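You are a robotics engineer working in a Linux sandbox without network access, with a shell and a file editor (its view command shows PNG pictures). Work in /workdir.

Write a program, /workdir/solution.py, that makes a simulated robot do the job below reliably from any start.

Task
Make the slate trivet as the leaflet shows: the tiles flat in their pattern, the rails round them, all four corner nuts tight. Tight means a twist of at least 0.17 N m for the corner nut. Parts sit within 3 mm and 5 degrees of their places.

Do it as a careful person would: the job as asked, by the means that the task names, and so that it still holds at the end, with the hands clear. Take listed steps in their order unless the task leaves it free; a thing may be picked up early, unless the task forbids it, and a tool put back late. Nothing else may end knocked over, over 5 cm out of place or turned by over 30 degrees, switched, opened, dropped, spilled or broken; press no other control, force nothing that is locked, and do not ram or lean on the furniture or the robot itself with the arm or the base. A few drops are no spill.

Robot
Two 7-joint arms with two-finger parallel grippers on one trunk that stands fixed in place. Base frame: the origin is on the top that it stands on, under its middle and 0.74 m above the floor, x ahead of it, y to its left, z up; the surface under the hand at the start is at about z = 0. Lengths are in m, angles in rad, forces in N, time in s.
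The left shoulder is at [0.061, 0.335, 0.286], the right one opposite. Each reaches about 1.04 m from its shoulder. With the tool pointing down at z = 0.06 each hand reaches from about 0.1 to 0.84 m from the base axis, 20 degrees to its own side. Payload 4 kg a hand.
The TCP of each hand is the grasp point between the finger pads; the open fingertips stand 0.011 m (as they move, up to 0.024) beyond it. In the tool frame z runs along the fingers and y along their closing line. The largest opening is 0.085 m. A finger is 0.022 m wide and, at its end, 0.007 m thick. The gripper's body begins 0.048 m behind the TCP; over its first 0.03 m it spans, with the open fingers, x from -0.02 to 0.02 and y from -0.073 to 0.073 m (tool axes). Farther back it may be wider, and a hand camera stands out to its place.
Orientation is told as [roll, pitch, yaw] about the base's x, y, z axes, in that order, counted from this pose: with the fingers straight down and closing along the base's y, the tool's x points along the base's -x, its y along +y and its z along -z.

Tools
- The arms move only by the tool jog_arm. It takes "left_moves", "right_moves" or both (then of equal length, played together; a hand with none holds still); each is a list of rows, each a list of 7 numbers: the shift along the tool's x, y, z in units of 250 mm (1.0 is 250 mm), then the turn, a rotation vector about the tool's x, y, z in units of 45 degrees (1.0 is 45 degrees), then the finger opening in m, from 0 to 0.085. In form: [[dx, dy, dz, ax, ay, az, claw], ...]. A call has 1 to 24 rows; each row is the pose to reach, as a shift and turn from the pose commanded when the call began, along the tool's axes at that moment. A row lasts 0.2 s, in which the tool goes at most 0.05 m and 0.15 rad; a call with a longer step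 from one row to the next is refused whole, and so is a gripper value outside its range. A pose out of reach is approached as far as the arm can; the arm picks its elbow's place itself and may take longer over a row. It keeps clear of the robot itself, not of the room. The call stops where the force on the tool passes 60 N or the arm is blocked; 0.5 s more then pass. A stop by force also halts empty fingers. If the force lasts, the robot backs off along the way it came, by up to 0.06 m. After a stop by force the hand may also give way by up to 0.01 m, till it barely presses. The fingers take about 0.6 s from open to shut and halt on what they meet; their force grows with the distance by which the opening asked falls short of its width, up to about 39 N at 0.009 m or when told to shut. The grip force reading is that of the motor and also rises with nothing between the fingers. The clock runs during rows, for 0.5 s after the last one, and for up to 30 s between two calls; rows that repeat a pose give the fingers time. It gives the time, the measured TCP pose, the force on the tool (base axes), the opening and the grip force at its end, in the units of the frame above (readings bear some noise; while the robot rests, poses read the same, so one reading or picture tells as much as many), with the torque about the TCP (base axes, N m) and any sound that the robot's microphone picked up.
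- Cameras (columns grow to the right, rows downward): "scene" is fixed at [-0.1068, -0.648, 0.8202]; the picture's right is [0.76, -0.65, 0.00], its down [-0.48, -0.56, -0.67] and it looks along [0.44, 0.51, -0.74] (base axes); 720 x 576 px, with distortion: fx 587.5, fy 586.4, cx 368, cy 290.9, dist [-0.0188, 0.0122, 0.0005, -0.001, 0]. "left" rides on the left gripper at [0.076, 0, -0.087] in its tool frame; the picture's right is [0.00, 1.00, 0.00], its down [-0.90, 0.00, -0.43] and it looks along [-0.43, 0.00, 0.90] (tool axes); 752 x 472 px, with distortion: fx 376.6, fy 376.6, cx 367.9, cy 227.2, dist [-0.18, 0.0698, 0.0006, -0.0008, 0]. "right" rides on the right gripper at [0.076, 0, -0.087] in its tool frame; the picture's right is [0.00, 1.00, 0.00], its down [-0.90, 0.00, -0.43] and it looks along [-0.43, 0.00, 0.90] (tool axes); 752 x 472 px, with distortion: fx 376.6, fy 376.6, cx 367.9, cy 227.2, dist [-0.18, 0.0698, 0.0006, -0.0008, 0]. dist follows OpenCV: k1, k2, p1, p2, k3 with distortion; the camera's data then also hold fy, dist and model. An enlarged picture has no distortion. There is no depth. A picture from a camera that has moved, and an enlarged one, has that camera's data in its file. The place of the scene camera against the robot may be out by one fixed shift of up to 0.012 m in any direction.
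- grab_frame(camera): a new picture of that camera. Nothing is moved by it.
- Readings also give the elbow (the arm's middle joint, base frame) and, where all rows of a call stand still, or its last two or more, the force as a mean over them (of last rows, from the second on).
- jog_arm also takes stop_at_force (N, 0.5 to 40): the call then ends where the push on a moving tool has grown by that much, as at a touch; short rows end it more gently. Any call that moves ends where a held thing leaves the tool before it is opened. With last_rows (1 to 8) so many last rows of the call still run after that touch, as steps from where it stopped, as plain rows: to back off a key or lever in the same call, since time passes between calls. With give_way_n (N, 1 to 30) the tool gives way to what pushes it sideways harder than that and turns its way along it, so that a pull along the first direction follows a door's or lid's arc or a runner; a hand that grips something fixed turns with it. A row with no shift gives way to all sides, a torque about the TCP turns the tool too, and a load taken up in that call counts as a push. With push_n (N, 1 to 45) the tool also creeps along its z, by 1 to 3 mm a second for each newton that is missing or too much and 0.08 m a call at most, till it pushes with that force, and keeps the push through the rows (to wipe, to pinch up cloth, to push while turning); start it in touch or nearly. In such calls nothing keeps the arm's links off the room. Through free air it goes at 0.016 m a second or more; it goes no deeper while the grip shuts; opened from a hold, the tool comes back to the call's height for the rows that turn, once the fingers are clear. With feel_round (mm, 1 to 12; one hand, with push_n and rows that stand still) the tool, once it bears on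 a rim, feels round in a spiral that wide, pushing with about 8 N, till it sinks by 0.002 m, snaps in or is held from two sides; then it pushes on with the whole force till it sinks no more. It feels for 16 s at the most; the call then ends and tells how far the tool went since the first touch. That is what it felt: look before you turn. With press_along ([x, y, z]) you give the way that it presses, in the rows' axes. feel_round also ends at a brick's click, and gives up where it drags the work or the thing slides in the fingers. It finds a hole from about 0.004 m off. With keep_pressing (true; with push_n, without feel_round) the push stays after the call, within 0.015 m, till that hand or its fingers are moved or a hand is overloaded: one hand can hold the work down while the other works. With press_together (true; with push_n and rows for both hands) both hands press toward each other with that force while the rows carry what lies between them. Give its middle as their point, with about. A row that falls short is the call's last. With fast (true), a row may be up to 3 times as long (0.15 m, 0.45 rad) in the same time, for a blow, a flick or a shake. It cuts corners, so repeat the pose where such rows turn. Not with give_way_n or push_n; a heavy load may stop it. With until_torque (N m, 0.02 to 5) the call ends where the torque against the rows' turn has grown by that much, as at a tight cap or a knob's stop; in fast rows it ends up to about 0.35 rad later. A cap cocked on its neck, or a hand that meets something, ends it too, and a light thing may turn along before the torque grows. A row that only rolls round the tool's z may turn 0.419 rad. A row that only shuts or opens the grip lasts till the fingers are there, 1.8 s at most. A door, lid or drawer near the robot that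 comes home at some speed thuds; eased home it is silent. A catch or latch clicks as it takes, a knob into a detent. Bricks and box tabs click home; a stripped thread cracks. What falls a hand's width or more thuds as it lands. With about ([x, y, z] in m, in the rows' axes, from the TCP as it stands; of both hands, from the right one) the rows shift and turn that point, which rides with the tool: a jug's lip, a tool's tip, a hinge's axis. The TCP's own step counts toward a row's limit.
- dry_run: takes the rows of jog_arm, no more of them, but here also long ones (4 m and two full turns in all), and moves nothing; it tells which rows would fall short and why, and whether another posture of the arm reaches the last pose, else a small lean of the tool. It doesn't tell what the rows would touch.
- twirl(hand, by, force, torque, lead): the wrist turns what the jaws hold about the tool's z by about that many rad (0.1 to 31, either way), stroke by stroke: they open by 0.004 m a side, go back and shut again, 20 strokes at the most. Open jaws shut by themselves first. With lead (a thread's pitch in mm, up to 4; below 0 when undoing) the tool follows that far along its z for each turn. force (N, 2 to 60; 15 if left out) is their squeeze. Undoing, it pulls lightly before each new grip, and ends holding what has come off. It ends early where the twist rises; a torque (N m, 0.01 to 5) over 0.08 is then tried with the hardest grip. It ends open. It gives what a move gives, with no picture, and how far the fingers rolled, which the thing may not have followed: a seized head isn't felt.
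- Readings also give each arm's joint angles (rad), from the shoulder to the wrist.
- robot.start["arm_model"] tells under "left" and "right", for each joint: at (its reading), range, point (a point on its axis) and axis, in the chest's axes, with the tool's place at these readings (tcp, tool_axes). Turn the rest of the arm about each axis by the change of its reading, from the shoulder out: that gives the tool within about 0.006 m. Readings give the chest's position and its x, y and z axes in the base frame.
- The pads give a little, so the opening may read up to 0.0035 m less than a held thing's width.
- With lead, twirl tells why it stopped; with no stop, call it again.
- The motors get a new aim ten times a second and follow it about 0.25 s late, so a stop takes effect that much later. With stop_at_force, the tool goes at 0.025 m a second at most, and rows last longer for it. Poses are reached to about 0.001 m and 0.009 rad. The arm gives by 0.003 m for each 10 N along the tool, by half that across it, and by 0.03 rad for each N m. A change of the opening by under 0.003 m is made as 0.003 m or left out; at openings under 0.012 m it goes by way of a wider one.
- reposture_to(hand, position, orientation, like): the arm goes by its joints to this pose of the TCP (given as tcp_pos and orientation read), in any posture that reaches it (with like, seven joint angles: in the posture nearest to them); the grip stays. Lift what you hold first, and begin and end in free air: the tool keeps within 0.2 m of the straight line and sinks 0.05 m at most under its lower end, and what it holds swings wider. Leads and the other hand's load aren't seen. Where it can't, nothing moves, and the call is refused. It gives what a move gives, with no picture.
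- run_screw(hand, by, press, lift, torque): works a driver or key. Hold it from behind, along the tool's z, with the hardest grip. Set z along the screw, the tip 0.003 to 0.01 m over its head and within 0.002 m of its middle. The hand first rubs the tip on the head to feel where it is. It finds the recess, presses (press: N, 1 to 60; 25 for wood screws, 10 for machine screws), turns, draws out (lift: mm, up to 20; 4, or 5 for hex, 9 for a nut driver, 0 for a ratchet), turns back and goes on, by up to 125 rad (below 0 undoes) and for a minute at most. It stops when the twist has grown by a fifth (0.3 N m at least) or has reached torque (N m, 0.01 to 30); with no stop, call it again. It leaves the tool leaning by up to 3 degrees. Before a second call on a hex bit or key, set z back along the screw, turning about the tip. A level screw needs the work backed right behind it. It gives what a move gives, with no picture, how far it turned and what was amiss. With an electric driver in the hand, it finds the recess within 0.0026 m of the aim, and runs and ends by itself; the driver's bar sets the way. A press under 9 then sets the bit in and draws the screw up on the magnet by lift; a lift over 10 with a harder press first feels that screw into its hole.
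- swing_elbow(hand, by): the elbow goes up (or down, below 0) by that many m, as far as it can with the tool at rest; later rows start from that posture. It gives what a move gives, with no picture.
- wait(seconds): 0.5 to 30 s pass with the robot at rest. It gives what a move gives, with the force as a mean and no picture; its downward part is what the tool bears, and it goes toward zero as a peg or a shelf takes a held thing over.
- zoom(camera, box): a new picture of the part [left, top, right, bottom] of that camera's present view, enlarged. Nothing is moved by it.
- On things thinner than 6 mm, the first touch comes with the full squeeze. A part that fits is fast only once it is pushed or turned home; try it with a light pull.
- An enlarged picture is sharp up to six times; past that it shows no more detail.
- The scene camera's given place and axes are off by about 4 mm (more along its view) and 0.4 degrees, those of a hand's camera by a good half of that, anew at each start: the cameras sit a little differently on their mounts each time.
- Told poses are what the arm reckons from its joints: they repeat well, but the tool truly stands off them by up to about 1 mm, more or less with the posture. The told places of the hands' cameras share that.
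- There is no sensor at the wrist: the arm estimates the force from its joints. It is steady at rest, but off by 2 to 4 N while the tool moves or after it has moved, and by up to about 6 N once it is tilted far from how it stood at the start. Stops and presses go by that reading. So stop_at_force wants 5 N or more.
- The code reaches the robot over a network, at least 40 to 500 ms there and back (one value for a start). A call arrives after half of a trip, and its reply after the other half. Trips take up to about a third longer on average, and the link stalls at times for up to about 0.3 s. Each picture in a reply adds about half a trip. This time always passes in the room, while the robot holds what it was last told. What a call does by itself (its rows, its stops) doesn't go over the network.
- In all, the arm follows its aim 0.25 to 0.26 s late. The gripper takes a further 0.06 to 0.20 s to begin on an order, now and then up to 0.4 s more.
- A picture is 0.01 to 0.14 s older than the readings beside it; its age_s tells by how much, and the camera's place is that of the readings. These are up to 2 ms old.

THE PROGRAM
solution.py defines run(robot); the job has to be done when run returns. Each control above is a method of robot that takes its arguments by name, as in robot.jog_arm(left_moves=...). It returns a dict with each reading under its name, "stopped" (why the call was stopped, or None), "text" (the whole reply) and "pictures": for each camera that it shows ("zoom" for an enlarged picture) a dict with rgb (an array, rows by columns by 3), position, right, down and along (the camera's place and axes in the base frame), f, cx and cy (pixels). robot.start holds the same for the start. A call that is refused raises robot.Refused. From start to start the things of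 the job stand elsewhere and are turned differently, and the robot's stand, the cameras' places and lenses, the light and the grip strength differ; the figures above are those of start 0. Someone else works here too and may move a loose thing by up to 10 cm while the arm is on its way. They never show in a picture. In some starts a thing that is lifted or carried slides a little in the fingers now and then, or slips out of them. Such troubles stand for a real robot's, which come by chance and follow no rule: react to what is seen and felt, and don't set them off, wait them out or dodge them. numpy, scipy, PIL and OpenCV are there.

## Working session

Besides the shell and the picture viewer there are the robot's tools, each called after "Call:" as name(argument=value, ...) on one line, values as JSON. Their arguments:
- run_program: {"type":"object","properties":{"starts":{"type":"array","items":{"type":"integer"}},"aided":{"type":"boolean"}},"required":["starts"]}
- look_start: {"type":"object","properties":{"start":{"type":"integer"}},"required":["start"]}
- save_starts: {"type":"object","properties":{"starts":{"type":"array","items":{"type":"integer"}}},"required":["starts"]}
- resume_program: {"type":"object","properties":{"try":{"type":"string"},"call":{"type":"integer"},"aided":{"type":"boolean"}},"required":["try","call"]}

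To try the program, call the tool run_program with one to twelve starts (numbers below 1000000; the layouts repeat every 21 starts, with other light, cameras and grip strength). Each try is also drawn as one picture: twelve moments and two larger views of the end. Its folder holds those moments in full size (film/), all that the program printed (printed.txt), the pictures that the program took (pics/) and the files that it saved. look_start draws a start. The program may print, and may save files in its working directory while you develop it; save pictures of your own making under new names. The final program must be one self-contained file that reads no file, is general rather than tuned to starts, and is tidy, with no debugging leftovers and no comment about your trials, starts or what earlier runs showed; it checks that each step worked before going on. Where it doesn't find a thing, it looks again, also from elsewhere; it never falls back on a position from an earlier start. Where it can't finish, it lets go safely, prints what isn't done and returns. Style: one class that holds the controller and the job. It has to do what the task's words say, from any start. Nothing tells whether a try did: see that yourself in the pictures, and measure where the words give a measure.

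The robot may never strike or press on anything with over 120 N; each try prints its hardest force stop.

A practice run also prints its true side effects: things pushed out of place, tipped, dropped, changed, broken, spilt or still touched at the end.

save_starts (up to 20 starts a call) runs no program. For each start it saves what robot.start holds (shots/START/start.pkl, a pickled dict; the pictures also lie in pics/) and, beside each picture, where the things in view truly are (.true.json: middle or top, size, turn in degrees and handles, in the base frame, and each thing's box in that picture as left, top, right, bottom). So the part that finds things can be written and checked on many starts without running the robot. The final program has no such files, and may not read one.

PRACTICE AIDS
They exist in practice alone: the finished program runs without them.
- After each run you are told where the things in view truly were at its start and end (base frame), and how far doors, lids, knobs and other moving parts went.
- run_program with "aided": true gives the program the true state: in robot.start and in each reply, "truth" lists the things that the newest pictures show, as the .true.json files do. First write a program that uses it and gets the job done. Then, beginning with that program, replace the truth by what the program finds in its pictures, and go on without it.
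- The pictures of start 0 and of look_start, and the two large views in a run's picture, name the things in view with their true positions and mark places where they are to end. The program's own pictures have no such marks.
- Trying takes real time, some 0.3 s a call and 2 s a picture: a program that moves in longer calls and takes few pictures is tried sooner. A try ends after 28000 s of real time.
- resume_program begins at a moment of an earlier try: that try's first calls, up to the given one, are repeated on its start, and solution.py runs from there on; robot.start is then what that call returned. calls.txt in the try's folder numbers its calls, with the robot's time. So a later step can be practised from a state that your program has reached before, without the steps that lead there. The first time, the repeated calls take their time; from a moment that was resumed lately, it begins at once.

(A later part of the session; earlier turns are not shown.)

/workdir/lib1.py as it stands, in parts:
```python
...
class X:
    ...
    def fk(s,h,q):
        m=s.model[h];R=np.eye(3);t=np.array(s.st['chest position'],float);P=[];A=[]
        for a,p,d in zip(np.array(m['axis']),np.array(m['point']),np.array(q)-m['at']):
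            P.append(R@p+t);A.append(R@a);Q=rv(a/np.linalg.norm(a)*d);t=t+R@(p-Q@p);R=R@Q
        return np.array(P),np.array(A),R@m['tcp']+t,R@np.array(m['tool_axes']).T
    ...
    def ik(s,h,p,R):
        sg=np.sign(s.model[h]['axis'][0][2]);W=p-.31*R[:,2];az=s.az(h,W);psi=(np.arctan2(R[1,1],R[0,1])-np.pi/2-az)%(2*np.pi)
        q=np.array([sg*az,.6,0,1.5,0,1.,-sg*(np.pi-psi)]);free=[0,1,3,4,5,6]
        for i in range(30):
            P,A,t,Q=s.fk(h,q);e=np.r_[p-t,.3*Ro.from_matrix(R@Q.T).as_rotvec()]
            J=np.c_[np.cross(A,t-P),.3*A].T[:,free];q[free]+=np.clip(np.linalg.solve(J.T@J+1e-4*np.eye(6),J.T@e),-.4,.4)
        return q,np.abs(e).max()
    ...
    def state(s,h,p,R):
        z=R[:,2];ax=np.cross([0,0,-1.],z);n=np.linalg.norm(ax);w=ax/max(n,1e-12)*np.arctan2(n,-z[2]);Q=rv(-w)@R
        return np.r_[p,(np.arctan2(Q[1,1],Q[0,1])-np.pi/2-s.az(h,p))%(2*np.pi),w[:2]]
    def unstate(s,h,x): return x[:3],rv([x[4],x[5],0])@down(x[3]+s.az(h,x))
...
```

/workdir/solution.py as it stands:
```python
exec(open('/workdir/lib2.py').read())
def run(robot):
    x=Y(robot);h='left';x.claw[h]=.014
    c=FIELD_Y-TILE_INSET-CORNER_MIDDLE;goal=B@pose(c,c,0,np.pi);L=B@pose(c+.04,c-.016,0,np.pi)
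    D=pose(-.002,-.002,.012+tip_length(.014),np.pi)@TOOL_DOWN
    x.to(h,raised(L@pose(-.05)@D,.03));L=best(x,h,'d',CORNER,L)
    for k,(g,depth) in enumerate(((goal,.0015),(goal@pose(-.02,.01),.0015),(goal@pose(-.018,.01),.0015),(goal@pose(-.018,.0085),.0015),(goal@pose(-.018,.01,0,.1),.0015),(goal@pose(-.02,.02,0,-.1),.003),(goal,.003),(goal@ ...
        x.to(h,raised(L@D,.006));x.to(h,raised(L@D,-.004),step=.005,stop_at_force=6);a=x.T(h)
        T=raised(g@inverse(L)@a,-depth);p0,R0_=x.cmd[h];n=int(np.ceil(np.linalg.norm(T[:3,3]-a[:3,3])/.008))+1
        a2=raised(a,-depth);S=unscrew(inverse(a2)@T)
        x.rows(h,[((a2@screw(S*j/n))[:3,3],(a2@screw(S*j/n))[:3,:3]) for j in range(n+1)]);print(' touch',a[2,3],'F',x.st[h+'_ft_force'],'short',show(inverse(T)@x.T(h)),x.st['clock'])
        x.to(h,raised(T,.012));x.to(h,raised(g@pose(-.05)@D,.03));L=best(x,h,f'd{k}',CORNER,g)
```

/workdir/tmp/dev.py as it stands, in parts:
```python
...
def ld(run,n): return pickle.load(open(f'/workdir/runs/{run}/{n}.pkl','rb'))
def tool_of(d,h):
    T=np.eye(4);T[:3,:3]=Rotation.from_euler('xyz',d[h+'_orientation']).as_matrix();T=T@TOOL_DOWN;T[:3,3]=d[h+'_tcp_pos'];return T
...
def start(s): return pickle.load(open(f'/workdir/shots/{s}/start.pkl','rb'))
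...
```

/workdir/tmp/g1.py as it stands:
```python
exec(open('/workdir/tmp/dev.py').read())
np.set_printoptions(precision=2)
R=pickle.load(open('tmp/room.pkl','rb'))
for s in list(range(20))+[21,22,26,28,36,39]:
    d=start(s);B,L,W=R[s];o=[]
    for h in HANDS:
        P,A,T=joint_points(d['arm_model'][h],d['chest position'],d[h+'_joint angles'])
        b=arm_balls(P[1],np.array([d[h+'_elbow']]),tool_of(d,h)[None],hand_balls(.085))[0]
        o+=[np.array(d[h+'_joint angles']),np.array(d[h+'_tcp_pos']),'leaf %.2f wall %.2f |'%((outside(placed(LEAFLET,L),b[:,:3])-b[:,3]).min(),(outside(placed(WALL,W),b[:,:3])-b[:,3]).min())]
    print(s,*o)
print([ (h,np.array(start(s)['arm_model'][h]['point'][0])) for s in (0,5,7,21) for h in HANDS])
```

```bash
cd /workdir; for r in 009 010 011 012 013; do echo == $r; cat runs/${r}_start1/solution.py; done; for r in 012 013; do cut -c1-330 runs/${r}_start1/printed.txt | tail -32; done
```

```text
== 009
exec(open('/workdir/lib2.py').read())
def rail(x,h,kind,guess,target,off,tip,name,hover=.06):
    m=KINDS[kind].shape
    G=grip(off,0,tip,.026,0) if off<=0 else grip(off,0,tip,.026,np.pi)
    x.to(h,raised(guess@G,.10),claw=.05)
    P=x.find(h,name+'a',m,guess)
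    x.to(h,raised(P@G,.025));x.to(h,P@G,step=.015);x.show(h,'at')
    x.go(h,claw=0.0);x.show(h,'grip')
    x.to(h,raised(P@G,.08));x.show(h,'up')
    Q=x.find(h,name+'b',m,x.T(h)@inverse(G),(.003,.002,.002,.02,.03,.02));H=inverse(x.T(h))@Q
    x.to(h,raised(target,.06)@G);x.to(h,raised(target,.034)@G);x.show(h,'hover')
    Q=x.find(h,name+'c',m,x.T(h)@H,(.003,.002,.002,.02,.03,.02));print('off target',show(inverse(target)@Q))
    H=inverse(x.T(h))@Q;x.view(h,name+'z',[250,0,490,150])
    G2=G.copy();G2[:2,3]=inverse(H)[:2,3]
    x.to(h,raised(target,.033)@G2);x.show(h,'hover2')
    x.to(h,raised(target,.002 if 'long' in kind else .005)@G2,step=.005,stop_at_force=8);x.show(h,'down')
    x.view(h,name+'d')
    x.go(h,claw=.036);x.show(h,'open');x.to(h,raised(target,.1)@G)
    x.find(h,name+'e',m,target,(.002,.002,.002,0,0,.01))
def run(robot):
    x=Y(robot);h='left'
    x.repo('right',[.25,-.4,.25],down(np.pi/2))
    x.repo(h,[.30,.2,.15],down(1.5))
    x.to(h,grip(.3,.2,.008,.048,1.5),claw=.048);x.to(h,grip(.3,.2,-.004,.048,1.5),step=.002,stop_at_force=6);x.show(h,'table');print(tip_length(.048))
    x.to(h,grip(.3,.2,.1,.048,1.5))
    rail(x,h,'long rail',tpose(TR[3]),B@pose(0,STUD_Y),-.05,.005,'r1')
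    rail(x,h,'short rail',tpose(TR[2]),B@pose(-STUD_X,0,0,np.pi/2),.01,.008,'r2')
    N=pose(.467,.268,0,1.5);G=grip(0,0,.002,.026,0)
    x.to(h,raised(N@G,.05),claw=.05);N=x.find(h,'n1',NUT,N,(.004,.004,0,0,0,0));x.view(h,'n1z',[280,120,470,240])
    x.to(h,N@G,step=.015);x.go(h,claw=0.);x.show(h,'grip');x.to(h,raised(N@G,.08));x.view(h,'n2z',[280,220,470,340])
    Q=x.find(h,'n2',NUT,x.T(h)@inverse(G),(.002,.001,.002,0,0,0));print(show(inverse(x.T(h)@inverse(G))@Q))
    S=B@pose(-STUD_X,STUD_Y,STUD_HEIGHT,np.pi)
    x.to(h,raised(S@G,.04));x.view(h,'n3z',[280,190,470,310]);x.to(h,raised(S@G,.004));x.show(h,'over');x.view(h,'n4z',[280,220,470,340])
    x.to(h,raised(S@G,-.008),step=.002,stop_at_force=6);x.show(h,'touch');x.view(h,'n5z',[280,220,470,340])
== 010
exec(open('/workdir/lib2.py').read())
def run(robot):
    x=Y(robot);h='left';x.claw[h]=0.
    x.show(h,'start')
    for k in range(4):
        r=x.up(robot.twirl(hand=h,by=6.28 if k<2 else 31,lead=1.0,torque=.25));x.text(r);x.show(h,'twirl');print(x.st[h+'_orientation'],x.st["left joints allow a turn about the tool's z of"])
        x.cmd[h]=x.pose(h);x.view(h,f'w{k}',[280,220,470,340])
== 011
exec(open('/workdir/lib2.py').read())
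def roll(x,h,by,claw,dz=0,step=.41,pre=0,**kw):
    n=int(np.ceil(abs(by)/step));x.claw[h]=claw
    rows=[[0,0,0,0,0,0,claw]]*pre+[[0,0,dz*k/n/.25,0,0,by*k/n/(np.pi/4),claw] for k in range(1,n+1)]
    r=x.up(x.r.jog_arm(**{h+'_moves':rows},**kw));x.text(r)
    p,R=x.cmd[h];x.cmd[h]=(p+R[:,2]*dz,R@Rz(by));x.show(h,'roll %.2f'%by)
    if r['stopped']: x.cmd[h]=x.pose(h)
    return r
def run(robot):
    x=Y(robot);h='left';x.claw[h]=0.
    x.go(h,x.cmd[h][0]+[0,0,-.003],step=.001);x.show(h,'press')
    x.go(h,x.cmd[h][0]+[0,0,.002]);x.show(h,'ease')
    roll(x,h,.8,0.)
    roll(x,h,-4.0,.034,pre=1)
    roll(x,h,4.0,0.,pre=1,until_torque=.15)
    roll(x,h,-4.0,.034,pre=1,fast=True,step=.44)
    try: roll(x,h,4.0,0.,pre=1,dz=.0012,until_torque=.15)
    except robot.Refused as e: print(e);roll(x,h,4.0,0.,pre=1,until_torque=.15)
    try: roll(x,h,-4.0,.034,pre=1,fast=True,step=1.2)
    except robot.Refused as e: print(e);roll(x,h,-4.0,.034,pre=1)
    x.view(h,'w0',[280,220,470,340])
    for k in range(9):
        x.go(h,x.cmd[h][0]+[0,0,-.0005])
        r=roll(x,h,4.0,0.,pre=1,until_torque=.15)
        if r['stopped']:
            for j in range(8): roll(x,h,.03,0.)
            break
        roll(x,h,-4.0,.034,pre=1)
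    x.go(h,claw=.034);x.show(h,'open');x.view(h,'w1',[280,220,470,340])
== 012
exec(open('/workdir/lib2.py').read())
def roll(x,h,by,claw,hold=8,**kw):
    n=int(np.ceil(abs(by)/.1)) or 1;x.claw[h]=claw
    rows=[[0,0,0,0,0,by*min(k,n)/n/(np.pi/4),claw] for k in range(1,n+1+hold)]
    r=x.up(x.r.jog_arm(**{h+'_moves':rows},**kw))
    print('roll',by,x.st[h+'_orientation'][2],x.st[h+'_torque'],x.st[h+'_ft_force'],x.st[h+'_opening'],[l for l in r['text'].split('\n') if not l.startswith(('left_','right_','chest','clock','left joints','right joints'))])
def run(robot):
    x=Y(robot);h='left'
    x.go(h,x.cmd[h][0]+[0,0,-.0035],claw=.035)
    for k in range(3):
        x.up(robot.wait(seconds=1));print(x.st[h+'_torque'])
    roll(x,h,.05,.035);roll(x,h,-.05,.035);roll(x,h,.05,.035)
    x.view(h,'w0',[280,220,470,340])
    roll(x,h,0,0.)
    for k in range(10): roll(x,h,.04,0.)
    x.view(h,'w1',[280,220,470,340])
    for k in range(6): roll(x,h,.15,0.)
    x.view(h,'w2',[280,220,470,340])
    roll(x,h,0,.035)
    x.view(h,'w3',[280,220,470,340])
== 013
exec(open('/workdir/lib2.py').read())
def roll(x,h,by,claw,hold=0,**kw):
    n=int(np.ceil(abs(by)/.1)) or 1;x.claw[h]=claw
    rows=[[0,0,0,0,0,by*min(k,n)/n/(np.pi/4),claw] for k in range(1,n+1+hold)]
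    r=x.up(x.r.jog_arm(**{h+'_moves':rows},**kw));x.up(x.r.wait(seconds=1))
    print('roll',by,x.st[h+'_orientation'][2],x.st[h+'_torque'],x.st[h+'_ft_force'],x.st[h+'_opening'],x.st[h+'_grip_force'],[l for l in r['text'].split('\n') if not l.startswith(('left_','right_','chest','clock','left joints','right joints'))])
def run(robot):
    x=Y(robot);h='left'
    x.go(h,x.cmd[h][0]+[0,0,-.0035],claw=.035)
    roll(x,h,.05,.035);roll(x,h,-.05,.035);roll(x,h,.05,.035)
    roll(x,h,0,0.)
    for k in range(14): roll(x,h,.06,0.)
    for k in range(12): roll(x,h,-.06,0.)
    roll(x,h,0,.035)
    r=x.up(robot.twirl(hand=h,by=3,lead=1.0,torque=.5,force=40));x.text(r);x.show(h,'twirl')
[-0.25, 0.13, 0.01]
[-0.28, 0.14, 0.0]
[-0.26, 0.13, 0.01]
roll 0.05 2.107 [-0.35, 0.11, 0.08] [-0.8, 1.4, 0.6] 0.0355 []
roll -0.05 2.15 [-0.33, -0.13, -0.03] [-1.5, 1.2, 1.3] 0.0355 []
roll 0.05 2.103 [-0.17, 0.19, -0.04] [0.0, 0.9, 1.3] 0.0355 []
roll 0 2.107 [-0.23, 0.26, 0.02] [1.9, 2.2, 3.1] 0.0237 []
roll 0.04 2.068 [-0.09, 0.11, 0.17] [1.1, 3.0, 3.7] 0.024 []
roll 0.04 2.026 [0.0, -0.01, 0.09] [-0.7, 2.8, 4.0] 0.024 []
roll 0.04 1.992 [-0.27, 0.05, 0.1] [0.8, 3.6, 3.0] 0.0243 []
roll 0.04 1.946 [-0.3, 0.15, 0.17] [0.3, 1.9, 0.7] 0.0243 []
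roll 0.04 1.91 [-0.38, 0.04, 0.17] [2.8, 2.9, -0.2] 0.0248 []
roll 0.04 1.866 [-0.42, 0.1, -0.04] [1.9, 4.4, -0.3] 0.0248 []
roll 0.04 1.827 [-0.24, 0.1, -0.06] [2.6, 2.1, -0.2] 0.0248 []
roll 0.04 1.785 [-0.22, 0.11, 0.05] [0.7, 1.9, 0.4] 0.0248 []
roll 0.04 1.744 [-0.25, 0.32, 0.1] [3.8, 2.2, 1.6] 0.0248 []
roll 0.04 1.703 [-0.21, 0.01, 0.03] [0.7, 1.9, 1.2] 0.0248 []
roll 0.15 1.557 [-0.23, 0.12, -0.08] [-0.8, 2.0, 1.9] 0.0243 []
roll 0.15 1.4 [-0.55, 0.29, -0.2] [-0.8, 1.0, 2.8] 0.0232 []
roll 0.15 1.263 [-0.44, -0.02, 0.17] [-0.2, 3.6, 3.1] 0.024 []
roll 0.15 1.107 [-0.5, 0.1, 0.17] [0.1, 3.1, -0.3] 0.0248 []
roll 0.15 0.955 [-0.4, -0.12, -0.08] [0.9, 1.8, -0.8] 0.0248 []
roll 0.15 0.808 [-0.6, 0.05, -0.27] [-1.4, 3.0, -0.2] 0.0248 []
roll 0 0.806 [-0.37, 0.08, -0.12] [-0.5, 2.1, -0.7] 0.0347 []
roll -0.05 2.15 [-0.32, 0.2, -0.02] [0.5, 1.4, 1.3] 0.0355 0.1 []
roll 0.05 2.103 [-0.39, 0.15, 0.09] [-0.2, 1.9, 1.2] 0.0355 0.0 []
roll 0 2.107 [-0.39, 0.05, 0.24] [0.2, 1.4, 1.0] 0.0237 21.5 []
roll 0.06 2.049 [-0.41, 0.1, 0.32] [0.2, 1.9, 1.1] 0.024 21.7 []
roll 0.06 1.99 [-0.32, 0.17, 0.09] [-0.2, 0.9, 1.0] 0.0243 21.8 []
roll 0.06 1.93 [-0.32, 0.08, 0.07] [-0.3, 1.8, 1.2] 0.0243 21.7 []
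roll 0.06 1.864 [-0.47, 0.08, 0.22] [0.0, 3.1, -0.1] 0.0248 21.8 []
roll 0.06 1.803 [-0.38, 0.17, 0.1] [0.2, 2.5, 0.2] 0.0248 21.8 []
roll 0.06 1.744 [-0.41, 0.14, -0.11] [2.3, -0.7, 0.0] 0.0248 21.7 []
roll 0.06 1.684 [-0.43, 0.64, -0.02] [2.4, 5.2, 1.8] 0.0248 22.0 []
roll 0.06 1.62 [-0.49, 0.26, -0.21] [0.8, 2.3, -1.2] 0.0248 21.2 []
roll 0.06 1.561 [-0.31, 0.2, -0.15] [0.8, 2.1, -0.9] 0.0243 22.2 []
roll 0.06 1.503 [-0.46, 0.0, -0.13] [-0.2, -0.3, -1.2] 0.024 21.8 []
roll 0.06 1.44 [-0.57, 0.05, -0.24] [-0.5, 3.5, -0.5] 0.0237 22.0 []
roll 0.06 1.386 [-0.45, 0.11, 0.0] [-0.5, 1.5, -0.1] 0.0232 22.0 []
roll 0.06 1.325 [-0.31, -0.14, 0.02] [-0.9, 1.3, -0.6] 0.0232 21.8 []
roll 0.06 1.264 [-0.12, 0.04, 0.08] [-0.7, -1.5, -0.6] 0.0237 21.5 []
roll -0.06 1.321 [-0.07, 0.01, -0.12] [-1.3, 2.1, 1.7] 0.0232 21.5 []
roll -0.06 1.375 [-0.21, 0.12, -0.16] [0.4, -0.9, 0.3] 0.0232 21.8 []
roll -0.06 1.444 [-0.2, 0.28, -0.23] [0.7, 0.5, 0.2] 0.0232 21.7 []
roll -0.06 1.499 [-0.27, 0.17, -0.03] [1.1, 1.7, -0.2] 0.0232 21.9 []
roll -0.06 1.557 [-0.5, 0.29, -0.03] [0.0, 2.9, 1.2] 0.0232 21.3 []
roll -0.06 1.62 [-0.36, -0.02, 0.06] [0.0, 2.0, 0.5] 0.0232 21.6 []
roll -0.06 1.685 [-0.48, 0.23, 0.01] [0.5, 1.7, 0.7] 0.0232 22.5 []
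roll -0.06 1.738 [-0.35, 0.0, -0.06] [-1.2, 1.3, 1.4] 0.0232 21.8 []
roll -0.06 1.801 [-0.37, 0.18, -0.05] [0.1, 1.8, 1.5] 0.0232 21.8 []
roll -0.06 1.859 [-0.46, 0.02, -0.1] [-0.3, 2.7, 0.3] 0.0232 21.8 []
roll -0.06 1.92 [-0.48, 0.05, 0.01] [-0.1, 2.8, 0.3] 0.0232 21.3 []
roll -0.06 1.984 [-0.32, 0.05, 0.01] [2.8, 2.2, 0.5] 0.0232 21.6 []
roll 0 1.984 [-0.3, 0.16, 0.08] [0.5, 1.3, 0.7] 0.0355 0.0 []
    ['fingers rolled: 3.002', 'strokes: 3']
twirl t 363.8 [0.5337, 0.1208, 0.0632] [-0.5 -0.2  0.1] [   -9.9    10.1 -1074.9] F [1.5, 0.9, 0.0] T [-0.19, 0.26, 0.06] open 0.0355 0.1 q [0.14, 0.833, -0.476, 1.543, 0.457, 0.892, 1.285] 
```

```bash
cd /workdir; python tmp/g1.py; python -c "
from PIL import Image
im=Image.open('shots/1/pics/000_left.png');print(im.size)"; ls runs/004_start1 runs/005_start1; cat runs/016_start1/calls.txt | head -20
```

```text
0 [ 0.17  0.43 -0.52  1.53  0.22  1.25  2.41] [0.45 0.1  0.26] leaf 0.24 wall 0.33 | [ 1.91 -0.69  1.28  1.77  0.65  1.6   2.46] [ 0.4  -0.37  0.32] leaf 0.29 wall 0.38 |
1 [-0.07  0.21 -0.53  1.61  0.11  1.35  2.67] [0.42 0.2  0.32] leaf 0.28 wall 0.37 | [-0.43  0.57 -1.08  1.52  0.51  1.35  2.45] [ 0.49 -0.23  0.27] leaf 0.20 wall 0.29 |
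2 [ 0.1   0.38 -0.57  1.49  0.21  1.33  2.45] [0.44 0.12 0.29] leaf 0.23 wall 0.28 | [-0.74  0.62 -1.46  1.54  0.61  1.53  2.42] [ 0.46 -0.29  0.31] leaf 0.21 wall 0.27 |
3 [ 0.17  0.43 -0.53  1.52  0.22  1.25  2.41] [0.45 0.1  0.26] leaf 0.26 wall 0.35 | [-0.41  0.57 -1.03  1.54  0.5   1.32  2.46] [ 0.49 -0.23  0.26] leaf 0.22 wall 0.30 |
4 [ 0.66  0.77  0.06  0.66 -0.04  1.71  2.52] [ 0.54 -0.03  0.32] leaf 0.15 wall 0.23 | [-0.07  0.5   0.62  1.46 -0.29  1.27 -2.43] [ 0.49 -0.54  0.25] leaf 0.16 wall 0.28 |
5 [-0.65  0.53 -1.49  1.68  0.53  1.44  2.24] [0.41 0.22 0.3 ] leaf 0.44 wall 0.58 | [ 0.06  0.37 -0.64  1.42  0.23  1.42  2.44] [ 0.44 -0.12  0.32] leaf 0.08 wall 0.05 |
6 [ 0.15  0.3  -0.43  1.46  0.12  1.41  2.56] [0.44 0.14 0.33] leaf 0.31 wall 0.34 | [-0.58  0.58 -1.23  1.56  0.56  1.39  2.44] [ 0.48 -0.26  0.28] leaf 0.23 wall 0.30 |
7 [0.75 0.32 0.   1.57 0.   1.25 2.39] [0.37 0.04 0.28] leaf 0.20 wall 0.28 | [ 2.05 -0.54  1.25  1.75  0.51  1.57  2.3 ] [ 0.37 -0.27  0.35] leaf 0.41 wall 0.49 |
8 [ 0.58  0.46  1.1   1.48 -0.41  1.45 -2.62] [0.5  0.38 0.31] leaf 0.24 wall 0.28 | [ 0.41  0.49 -0.34  1.4   0.16  1.28  2.39] [ 0.46 -0.05  0.26] leaf 0.24 wall 0.31 |
9 [-0.49  0.43 -1.01  1.43  0.36  1.48  2.63] [0.48 0.26 0.34] leaf 0.25 wall 0.29 | [-0.4   0.55 -0.94  1.41  0.44  1.4   2.6 ] [ 0.52 -0.26  0.29] leaf 0.17 wall 0.26 |
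10 [-0.07  0.37 -0.76  1.53  0.26  1.35  2.44] [0.44 0.14 0.3 ] leaf 0.28 wall 0.34 | [-0.5   0.54 -1.19  1.4   0.49  1.52  2.49] [ 0.49 -0.24  0.33] leaf 0.23 wall 0.29 |
11 [ 0.11  0.41 -0.59  1.51  0.23  1.3   2.42] [0.45 0.11 0.28] leaf 0.05 wall 0.17 | [-0.62  0.6  -1.34  1.49  0.58  1.51  2.43] [ 0.48 -0.26  0.31] leaf 0.29 wall 0.41 |
12 [ 0.68  0.33 -0.1   1.57  0.04  1.24  2.36] [0.37 0.03 0.27] leaf 0.26 wall 0.36 | [ 1.93 -0.66  1.32  1.74  0.63  1.58  2.48] [ 0.4  -0.36  0.32] leaf 0.29 wall 0.32 |
13 [ 0.39  0.2  -0.35  1.5   0.07  1.45  2.4 ] [0.37 0.09 0.35] leaf 0.22 wall 0.25 | [-0.76  0.72 -1.54  1.64  0.72  1.5   2.32] [ 0.46 -0.29  0.28] leaf 0.35 wall 0.45 |
14 [-0.62  0.44 -1.15  1.44  0.4   1.51  2.63] [0.47 0.28 0.34] leaf 0.22 wall 0.31 | [-0.45  0.57 -1.16  1.42  0.52  1.48  2.44] [ 0.49 -0.23  0.31] leaf 0.23 wall 0.28 |
15 [ 0.01  0.4  -0.65  1.62  0.25  1.21  2.43] [0.44 0.14 0.25] leaf 0.38 wall 0.55 | [-0.17  0.36 -0.81  1.63  0.27  1.26  2.46] [ 0.43 -0.17  0.28] leaf 0.07 wall 0.08 |
16 [ 0.4   0.68 -0.39  0.86  0.24  1.63  2.45] [0.54 0.03 0.33] leaf 0.15 wall 0.18 | [-0.03  0.12  0.56  1.7  -0.07  1.34 -2.54] [ 0.37 -0.51  0.32] leaf 0.30 wall 0.36 |
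17 [ 0.2   0.42 -0.46  1.58  0.2   1.19  2.44] [0.45 0.11 0.25] leaf 0.21 wall 0.33 | [-0.68  0.65 -1.42  1.55  0.64  1.49  2.37] [ 0.47 -0.27  0.29] leaf 0.23 wall 0.31 |
18 [ 0.37  0.62 -0.3   0.98  0.18  1.57  2.52] [0.54 0.06 0.32] leaf 0.11 wall 0.15 | [ 0.52  0.52  1.13  1.47 -0.47  1.45 -2.54] [ 0.51 -0.4   0.3 ] leaf 0.40 wall 0.50 |
19 [ 0.53  0.43  0.95  1.4  -0.35  1.48 -2.74] [0.51 0.37 0.33] leaf 0.24 wall 0.26 | [ 0.1   0.41 -0.61  1.5   0.24  1.31  2.41] [ 0.45 -0.11  0.28] leaf 0.20 wall 0.33 |
21 [ 0.23  0.42 -0.47  1.48  0.2   1.29  2.42] [0.45 0.09 0.27] leaf 0.25 wall 0.33 | [ 0.48  0.41  0.98  1.66 -0.35  1.26 -2.57] [ 0.47 -0.41  0.26] leaf 0.21 wall 0.31 |
22 [ 0.12  0.33 -0.52  1.41  0.16  1.44  2.51] [0.44 0.13 0.33] leaf 0.27 wall 0.34 | [-0.58  0.6  -1.32  1.47  0.58  1.51  2.42] [ 0.48 -0.26  0.31] leaf 0.23 wall 0.30 |
26 [-0.58  0.77 -1.51  1.51  0.77  1.58  2.23] [0.48 0.25 0.29] leaf 0.47 wall 0.60 | [ 0.01  0.39 -0.64  1.62  0.25  1.21  2.44] [ 0.44 -0.14  0.26] leaf 0.07 wall 0.04 |
28 [ 0.3   0.62 -0.4   1.08  0.23  1.48  2.49] [0.54 0.07 0.29] leaf 0.08 wall 0.14 | [ 0.29  0.58  0.99  1.32 -0.48  1.49 -2.48] [ 0.54 -0.46  0.3 ] leaf 0.36 wall 0.51 |
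36 [ 0.04  0.39 -0.65  1.51  0.24  1.32  2.42] [0.44 0.12 0.29] leaf 0.39 wall 0.55 | [-0.08  0.35 -0.7   1.62  0.24  1.25  2.47] [ 0.43 -0.16  0.28] leaf 0.07 wall 0.09 |
39 [ 0.42  0.68 -0.33  0.94  0.2   1.55  2.46] [0.54 0.02 0.3 ] leaf 0.12 wall 0.17 | [-0.88  0.63 -1.42  1.78  0.65  1.31  2.44] [ 0.44 -0.32  0.24] leaf 0.37 wall 0.49 |
[('left', array([ 0.06,  0.33, -0.13])), ('right', array([ 0.06, -0.33, -0.13])), ('left', array([ 0.06,  0.33, -0.13])), ('right', array([ 0.06, -0.33, -0.13])), ('left', array([ 0.06,  0.33, -0.13])), ('right', array([ 0.06, -0.33, -0.13])), ('left', array([ 0.06,  0.33, -0.13])), ('right', array([ 0.06, -0.33, -0.13]))]
(752, 472)
runs/004_start1:
b0.pkl
b0z.pkl
b1z.pkl
b2z.pkl
calls.txt
f0.pkl
f25.pkl
f50.pkl
film
film.png
gz.pkl
n.pkl
oz.pkl
pics
printed.txt
r.pkl
rz.pkl
solution.py
t.pkl
tz.pkl

runs/005_start1:
calls.txt
film
film.png
pics
printed.txt
solution.py
1 11.3 s reposture_to
2 16.4 s reposture_to
3 17.7 s jog_arm
4 19.4 s jog_arm
5 20.6 s jog_arm
6 25.6 s jog_arm
7 25.6 s grab_frame
8 27.4 s jog_arm
9 28.3 s jog_arm
10 30.0 s jog_arm
11 31.0 s jog_arm
12 31.0 s grab_frame
13 33.7 s jog_arm
14 34.5 s jog_arm
15 34.5 s grab_frame
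16 35.3 s zoom
17 36.1 s jog_arm
18 38.1 s jog_arm
19 38.1 s grab_frame
20 39.2 s jog_arm
```

```bash
cd /workdir; cat runs/007_start1/solution.py; cat > tmp/k1.py <<'E'
exec(open('/workdir/lib1.py').read())
exec(open('/workdir/tmp/dev.py').read())
np.set_printoptions(precision=2)
d=start(1)
class R: start=d
x=X(R)
def sim(h,q,p1,R1,W=np.ones(7),k=0):
    P,A,p0,Ra=x.fk(h,q);a,b=x.state(h,p0,Ra),x.state(h,p1,R1);q=np.array(q,float)
    for t in np.linspace(0,1,60)[1:]:
        p,Rr=x.unstate(h,a+(b-a)*t)
        for i in range(2):
            P,A,tt,Q=x.fk(h,q);e=np.r_[p-tt,Ro.from_matrix(Rr@Q.T).as_rotvec()]
            J=np.c_[np.cross(A,tt-P),A].T*W;q+=W*(J.T@np.linalg.solve(J@J.T+1e-6*np.eye(6),e))
    return q
for run,names in(('007_start1',[f'c{k}' for k in range(10)]),('007_start1',[f'c{k}' for k in range(10,20)]),('009_start1','r1a r1b r1c r1d r1e r2a r2b r2c r2e n1 n2 n3z'.split())):
    S=[ld(run,n) for n in names];h=S[0]['hand']
    for a,b in zip(S,S[1:]):
        T=tool_of(b['state'],h);q0=a['state'][h+'_joint angles'];q1=np.array(b['state'][h+'_joint angles'])
        q=sim(h,q0,T[:3,3],T[:3,:3]);qq,e=x.ik(h,T[:3,3],T[:3,:3])
        print(h,q1,'pred err',q-q1,'elbow off up',np.round(np.linalg.norm(x.fk(h,q1)[0][3]-x.fk(h,qq)[0][3]),3),np.round(np.linalg.norm(x.fk(h,q1)[0][3]-x.fk(h,q)[0][3]),3))
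E
python tmp/k1.py
```

```text
import time, pickle, os
import numpy as np
from scipy.spatial.transform import Rotation as Ro
np.set_printoptions(precision=4,suppress=True,linewidth=200)
R0=np.diag([-1.,1,-1])
def Rz(a): return Ro.from_euler('z',a).as_matrix()
def rv(w): return Ro.from_rotvec(w).as_matrix()
def down(yaw,pitch=0): return Rz(yaw)@Ro.from_euler('y',pitch).as_matrix()@R0
class X:
    def __init__(s,robot):
        s.r=robot; s.st=dict(robot.start); s.claw={h:s.st[h+'_opening'] if s.st[h+'_opening']<.084 else .085 for h in('left','right')}
        s.model=robot.start.get('arm_model') or pickle.load(open('/workdir/shots/1/start.pkl','rb'))['arm_model']
        s.cmd={h:s.pose(h) for h in s.claw}
        s.sh={h:np.array([*s.model[h]['point'][0][:2],.2857]) for h in s.claw}
    def up(s,r):
        s.st.update({k:v for k,v in r.items() if k!='pictures'}); return r
    def pose(s,h):
        return np.array(s.st[h+'_tcp_pos']),Ro.from_euler('xyz',s.st[h+'_orientation']).as_matrix()@R0
    def fk(s,h,q):
        m=s.model[h];R=np.eye(3);t=np.array(s.st['chest position'],float);P=[];A=[]
        for a,p,d in zip(np.array(m['axis']),np.array(m['point']),np.array(q)-m['at']):
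            P.append(R@p+t);A.append(R@a);Q=rv(a/np.linalg.norm(a)*d);t=t+R@(p-Q@p);R=R@Q
        return np.array(P),np.array(A),R@m['tcp']+t,R@np.array(m['tool_axes']).T
    def az(s,h,p): return np.arctan2(p[1]-s.sh[h][1],p[0]-s.sh[h][0])
    def ik(s,h,p,R):
        sg=np.sign(s.model[h]['axis'][0][2]);W=p-.31*R[:,2];az=s.az(h,W);psi=(np.arctan2(R[1,1],R[0,1])-np.pi/2-az)%(2*np.pi)
        q=np.array([sg*az,.6,0,1.5,0,1.,-sg*(np.pi-psi)]);free=[0,1,3,4,5,6]
        for i in range(30):
            P,A,t,Q=s.fk(h,q);e=np.r_[p-t,.3*Ro.from_matrix(R@Q.T).as_rotvec()]
            J=np.c_[np.cross(A,t-P),.3*A].T[:,free];q[free]+=np.clip(np.linalg.solve(J.T@J+1e-4*np.eye(6),J.T@e),-.4,.4)
        return q,np.abs(e).max()
    def repo(s,h,p,R):
        p=np.array(p,float);q,e=s.ik(h,p,R)
        r=s.up(s.r.reposture_to(hand=h,position=p.tolist(),orientation=Ro.from_matrix(R@R0.T).as_euler('xyz').tolist(),like=q.tolist()));s.cmd[h]=p,R
        print('repo',h,q,e,s.st[h+'_joint angles'],s.st['clock']);return r
    def state(s,h,p,R):
        z=R[:,2];ax=np.cross([0,0,-1.],z);n=np.linalg.norm(ax);w=ax/max(n,1e-12)*np.arctan2(n,-z[2]);Q=rv(-w)@R
        return np.r_[p,(np.arctan2(Q[1,1],Q[0,1])-np.pi/2-s.az(h,p))%(2*np.pi),w[:2]]
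    def unstate(s,h,x): return x[:3],rv([x[4],x[5],0])@down(x[3]+s.az(h,x))
    def rows(s,h,poses,**kw):
        for i in range(0,len(poses),24):
            p0,Ra=s.cmd[h];ch=poses[i:i+24]
            rows=[[*(Ra.T@(p-p0)/.25),*(Ro.from_matrix(Ra.T@R).as_rotvec()/(np.pi/4)),s.claw[h]] for p,R in ch]
            r=s.up(s.r.jog_arm(**{h+'_moves':[[float(x) for x in r] for r in rows]},**kw));s.cmd[h]=ch[-1]
            e=s.err(h)
            if r['stopped'] or np.abs(e[0]).max()>2.5 or np.abs(e[1]).max()>20:
                print('  RESYNC',r['stopped'],*e,[l for l in r['text'].split('\n') if not l.startswith(('left_','right_','chest','clock'))]);s.cmd[h]=s.pose(h);break
        return r
    def go(s,h,p=None,R=None,claw=None,step=.045,hold=0,**kw):
        p0,Ra=s.cmd[h];p=p0 if p is None else np.array(p,float);R=Ra if R is None else R
        if claw is not None: s.claw[h]=claw
        a,b=s.state(h,p0,Ra),s.state(h,p,R);n=1
        while True:
            ps=[s.unstate(h,a+(b-a)*k/n) for k in range(n+1)]
            if all(np.linalg.norm(u[0]-v[0])<=step+1e-9 and Ro.from_matrix(u[1].T@v[1]).magnitude()<.145 for u,v in zip(ps,ps[1:])):break
            n+=1
        return s.rows(h,ps[1:]+[ps[-1]]*hold,**kw)
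    def err(s,h):
        p,R=s.cmd[h];p0,Ra=s.pose(h); return np.round((p0-p)*1000,1),np.round(Ro.from_matrix(Ra@R.T).as_rotvec()*1000,1)
    def pic(s,h,name,box=None):
        r=s.r.zoom(camera=h,box=box) if box is not None else s.r.grab_frame(camera=h)
        p=r['pictures']['zoom' if box is not None else h]
        p['state']={k:v for k,v in s.st.items() if k not in('pictures','text')};p['hand']=h;p['cmd']=s.cmd.get(h)
        p['truth']=r.get('truth')
        pickle.dump(p,open(f'{name}.pkl','wb')); return p
    def show(s,h,tag=''):
        t=s.st; print(tag,'t',t['clock'],t[h+'_tcp_pos'],*s.err(h),'F',t[h+'_ft_force'],'T',t[h+'_torque'],'open',t[h+'_opening'],t[h+'_grip_force'],'q',t[h+'_joint angles'],t['stopped'] or '')
def run(robot):
    x=X(robot); t0=time.time()
    b=[t for t in robot.start['truth'] if t['name']=='trivet board'][0];c=np.array(b['centre'][:2])
    park={'left':[.3,.5,.35],'right':[.3,-.5,.35]}
    for h in park: x.repo(h,park[h],down(np.pi/2 if h=='left' else -np.pi/2))
    k=0
    for h,sg in(('left',1),('right',-1)):
        az=x.az(h,c)
        for psi,z,off in ((1.6,.2,(0,0)),(.4,.14,(0,0)),(1.2,.1,(-.03,.05)),(2.4,.14,(-.06,0)),(3.1,.18,(-.1,0)),(3.9,.14,(-.06,-.03)),(4.7,.1,(-.03,-.05)),(5.8,.14,(0,0)),(5.8,.08,(.02,0)),(5.8,.22,(.02,0))):
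            if sg<0: psi=2*np.pi-psi
            x.go(h,[*(c+off),z],down(az+psi));x.show(h,k);x.pic(h,f'c{k}')
            if k%5==1: x.pic(h,f'z{k}',[176,40,576,290])
            k+=1
        x.go(h,park[h],down(sg*np.pi/2))
    x.go('left',[.3,.35,.2],down(np.pi/2),claw=.04);x.go('left',[.35,.35,.15],down(np.pi/2));x.pic('scene','s0')
    print(time.time()-t0)
left [ 0.28  0.76 -0.75  1.52  0.56  1.09  2.29] pred err [ 0. -0.  0.  0. -0. -0.  0.] elbow off up 0.126 0.001
left [ 0.31  0.67 -0.54  1.76  0.44  0.84  1.59] pred err [ 0.   -0.    0.01 -0.   -0.01 -0.    0.01] elbow off up 0.09 0.001
left [ 0.63  0.56 -0.24  1.69  0.16  0.91  0.51] pred err [ 0.   -0.    0.01  0.   -0.01 -0.    0.01] elbow off up 0.036 0.001
left [ 0.79  0.44 -0.09  1.74  0.04  0.97 -0.14] pred err [ 0. -0.  0.  0. -0. -0.  0.] elbow off up 0.011 0.0
left [ 0.91  0.59  0.12  1.62 -0.08  0.94 -0.81] pred err [ 0.  0.  0.  0. -0.  0.  0.] elbow off up 0.018 0.001
left [ 1.02  0.72  0.34  1.54 -0.28  0.93 -1.44] pred err [-0.01 -0.   -0.02 -0.    0.01 -0.   -0.01] elbow off up 0.056 0.003
left [ 1.09  0.69  0.64  1.56 -0.46  1.05 -2.28] pred err [ 0.    0.    0.01  0.   -0.   -0.    0.  ] elbow off up 0.103 0.001
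left [ 1.03  0.8   0.59  1.56 -0.52  0.94 -2.21] pred err [ 0.  0.  0. -0. -0.  0.  0.] elbow off up 0.104 0.001
left [ 1.06  0.63  0.67  1.38 -0.39  1.27 -2.32] pred err [ 0.    0.    0.01  0.   -0.    0.    0.  ] elbow off up 0.094 0.001
right [ 0.27  0.76 -0.76  1.52  0.57  1.09  2.28] pred err [ 0. -0.  0.  0. -0. -0.  0.] elbow off up 0.127 0.001
right [ 0.52  0.78 -0.52  1.52  0.45  0.96  1.48] pred err [ 0. -0.  0.  0. -0. -0.  0.] elbow off up 0.09 0.001
right [ 0.62  0.56 -0.25  1.7   0.17  0.9   0.51] pred err [ 0.01 -0.    0.01 -0.   -0.01 -0.    0.  ] elbow off up 0.037 0.001
right [ 0.79  0.43 -0.09  1.74  0.05  0.96 -0.15] pred err [ 0.  0.  0. -0. -0.  0.  0.] elbow off up 0.012 0.001
right [ 0.84  0.51  0.14  1.78 -0.1   0.87 -0.7 ] pred err [-0.02 -0.   -0.03 -0.    0.02 -0.   -0.02] elbow off up 0.021 0.004
right [ 0.9   0.6   0.34  1.79 -0.27  0.8  -1.28] pred err [ 0.    0.    0.01 -0.   -0.    0.    0.  ] elbow off up 0.055 0.001
right [ 1.1   0.69  0.65  1.56 -0.46  1.05 -2.28] pred err [ 0.  0.  0. -0. -0.  0.  0.] elbow off up 0.104 0.001
right [ 1.03  0.8   0.6   1.56 -0.52  0.95 -2.21] pred err [ 0.  0.  0. -0. -0.  0.  0.] elbow off up 0.106 0.001
right [ 1.07  0.63  0.68  1.38 -0.4   1.27 -2.31] pred err [ 0.  0.  0. -0. -0.  0.  0.] elbow off up 0.096 0.001
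left [ 1.42  0.45  0.61  2.12 -0.4   0.69 -1.88] pred err [-0.  0. -0. -0.  0. -0. -0.] elbow off up 0.083 0.001
left [ 0.87  0.85  0.6   1.45 -0.52  1.01 -1.68] pred err [-0.01 -0.   -0.01 -0.    0.01 -0.   -0.01] elbow off up 0.104 0.002
left [ 0.86  0.89  0.57  1.47 -0.55  0.94 -1.65] pred err [ 0.  0.  0. -0. -0.  0.  0.] elbow off up 0.104 0.0
left [ 0.89  0.76  0.63  1.38 -0.46  1.15 -1.72] pred err [ 0.    0.    0.01  0.   -0.    0.    0.  ] elbow off up 0.099 0.001
left [ 0.5   0.5   0.27  1.84 -0.18  0.83 -0.21] pred err [-0.01 -0.   -0.01  0.    0.   -0.   -0.  ] elbow off up 0.039 0.001
left [ 0.48  0.53  0.25  1.86 -0.18  0.78 -0.2 ] pred err [ 0.01  0.    0.01  0.   -0.01  0.    0.01] elbow off up 0.038 0.001
left [ 0.63  0.62  0.23  1.8  -0.19  0.74 -0.26] pred err [-0.01 -0.   -0.01  0.    0.01 -0.   -0.01] elbow off up 0.038 0.002
left [ 0.65  0.51  0.25  1.74 -0.15  0.92 -0.29] pred err [ 0.01  0.    0.01 -0.   -0.   -0.    0.  ] elbow off up 0.035 0.001
left [ 0.03  0.58 -0.17  1.94  0.17  0.63  1.33] pred err [-0.   -0.   -0.01 -0.    0.01  0.   -0.01] elbow off up 0.029 0.001
left [ 0.01  0.52 -0.21  1.92  0.16  0.72  1.33] pred err [ 0.01 -0.    0.01  0.   -0.01 -0.    0.01] elbow off up 0.03 0.002
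left [ 0.3   0.69 -0.18  1.52  0.14  0.93  1.09] pred err [-0.01  0.   -0.01 -0.    0.01 -0.   -0.01] elbow off up 0.029 0.002
```

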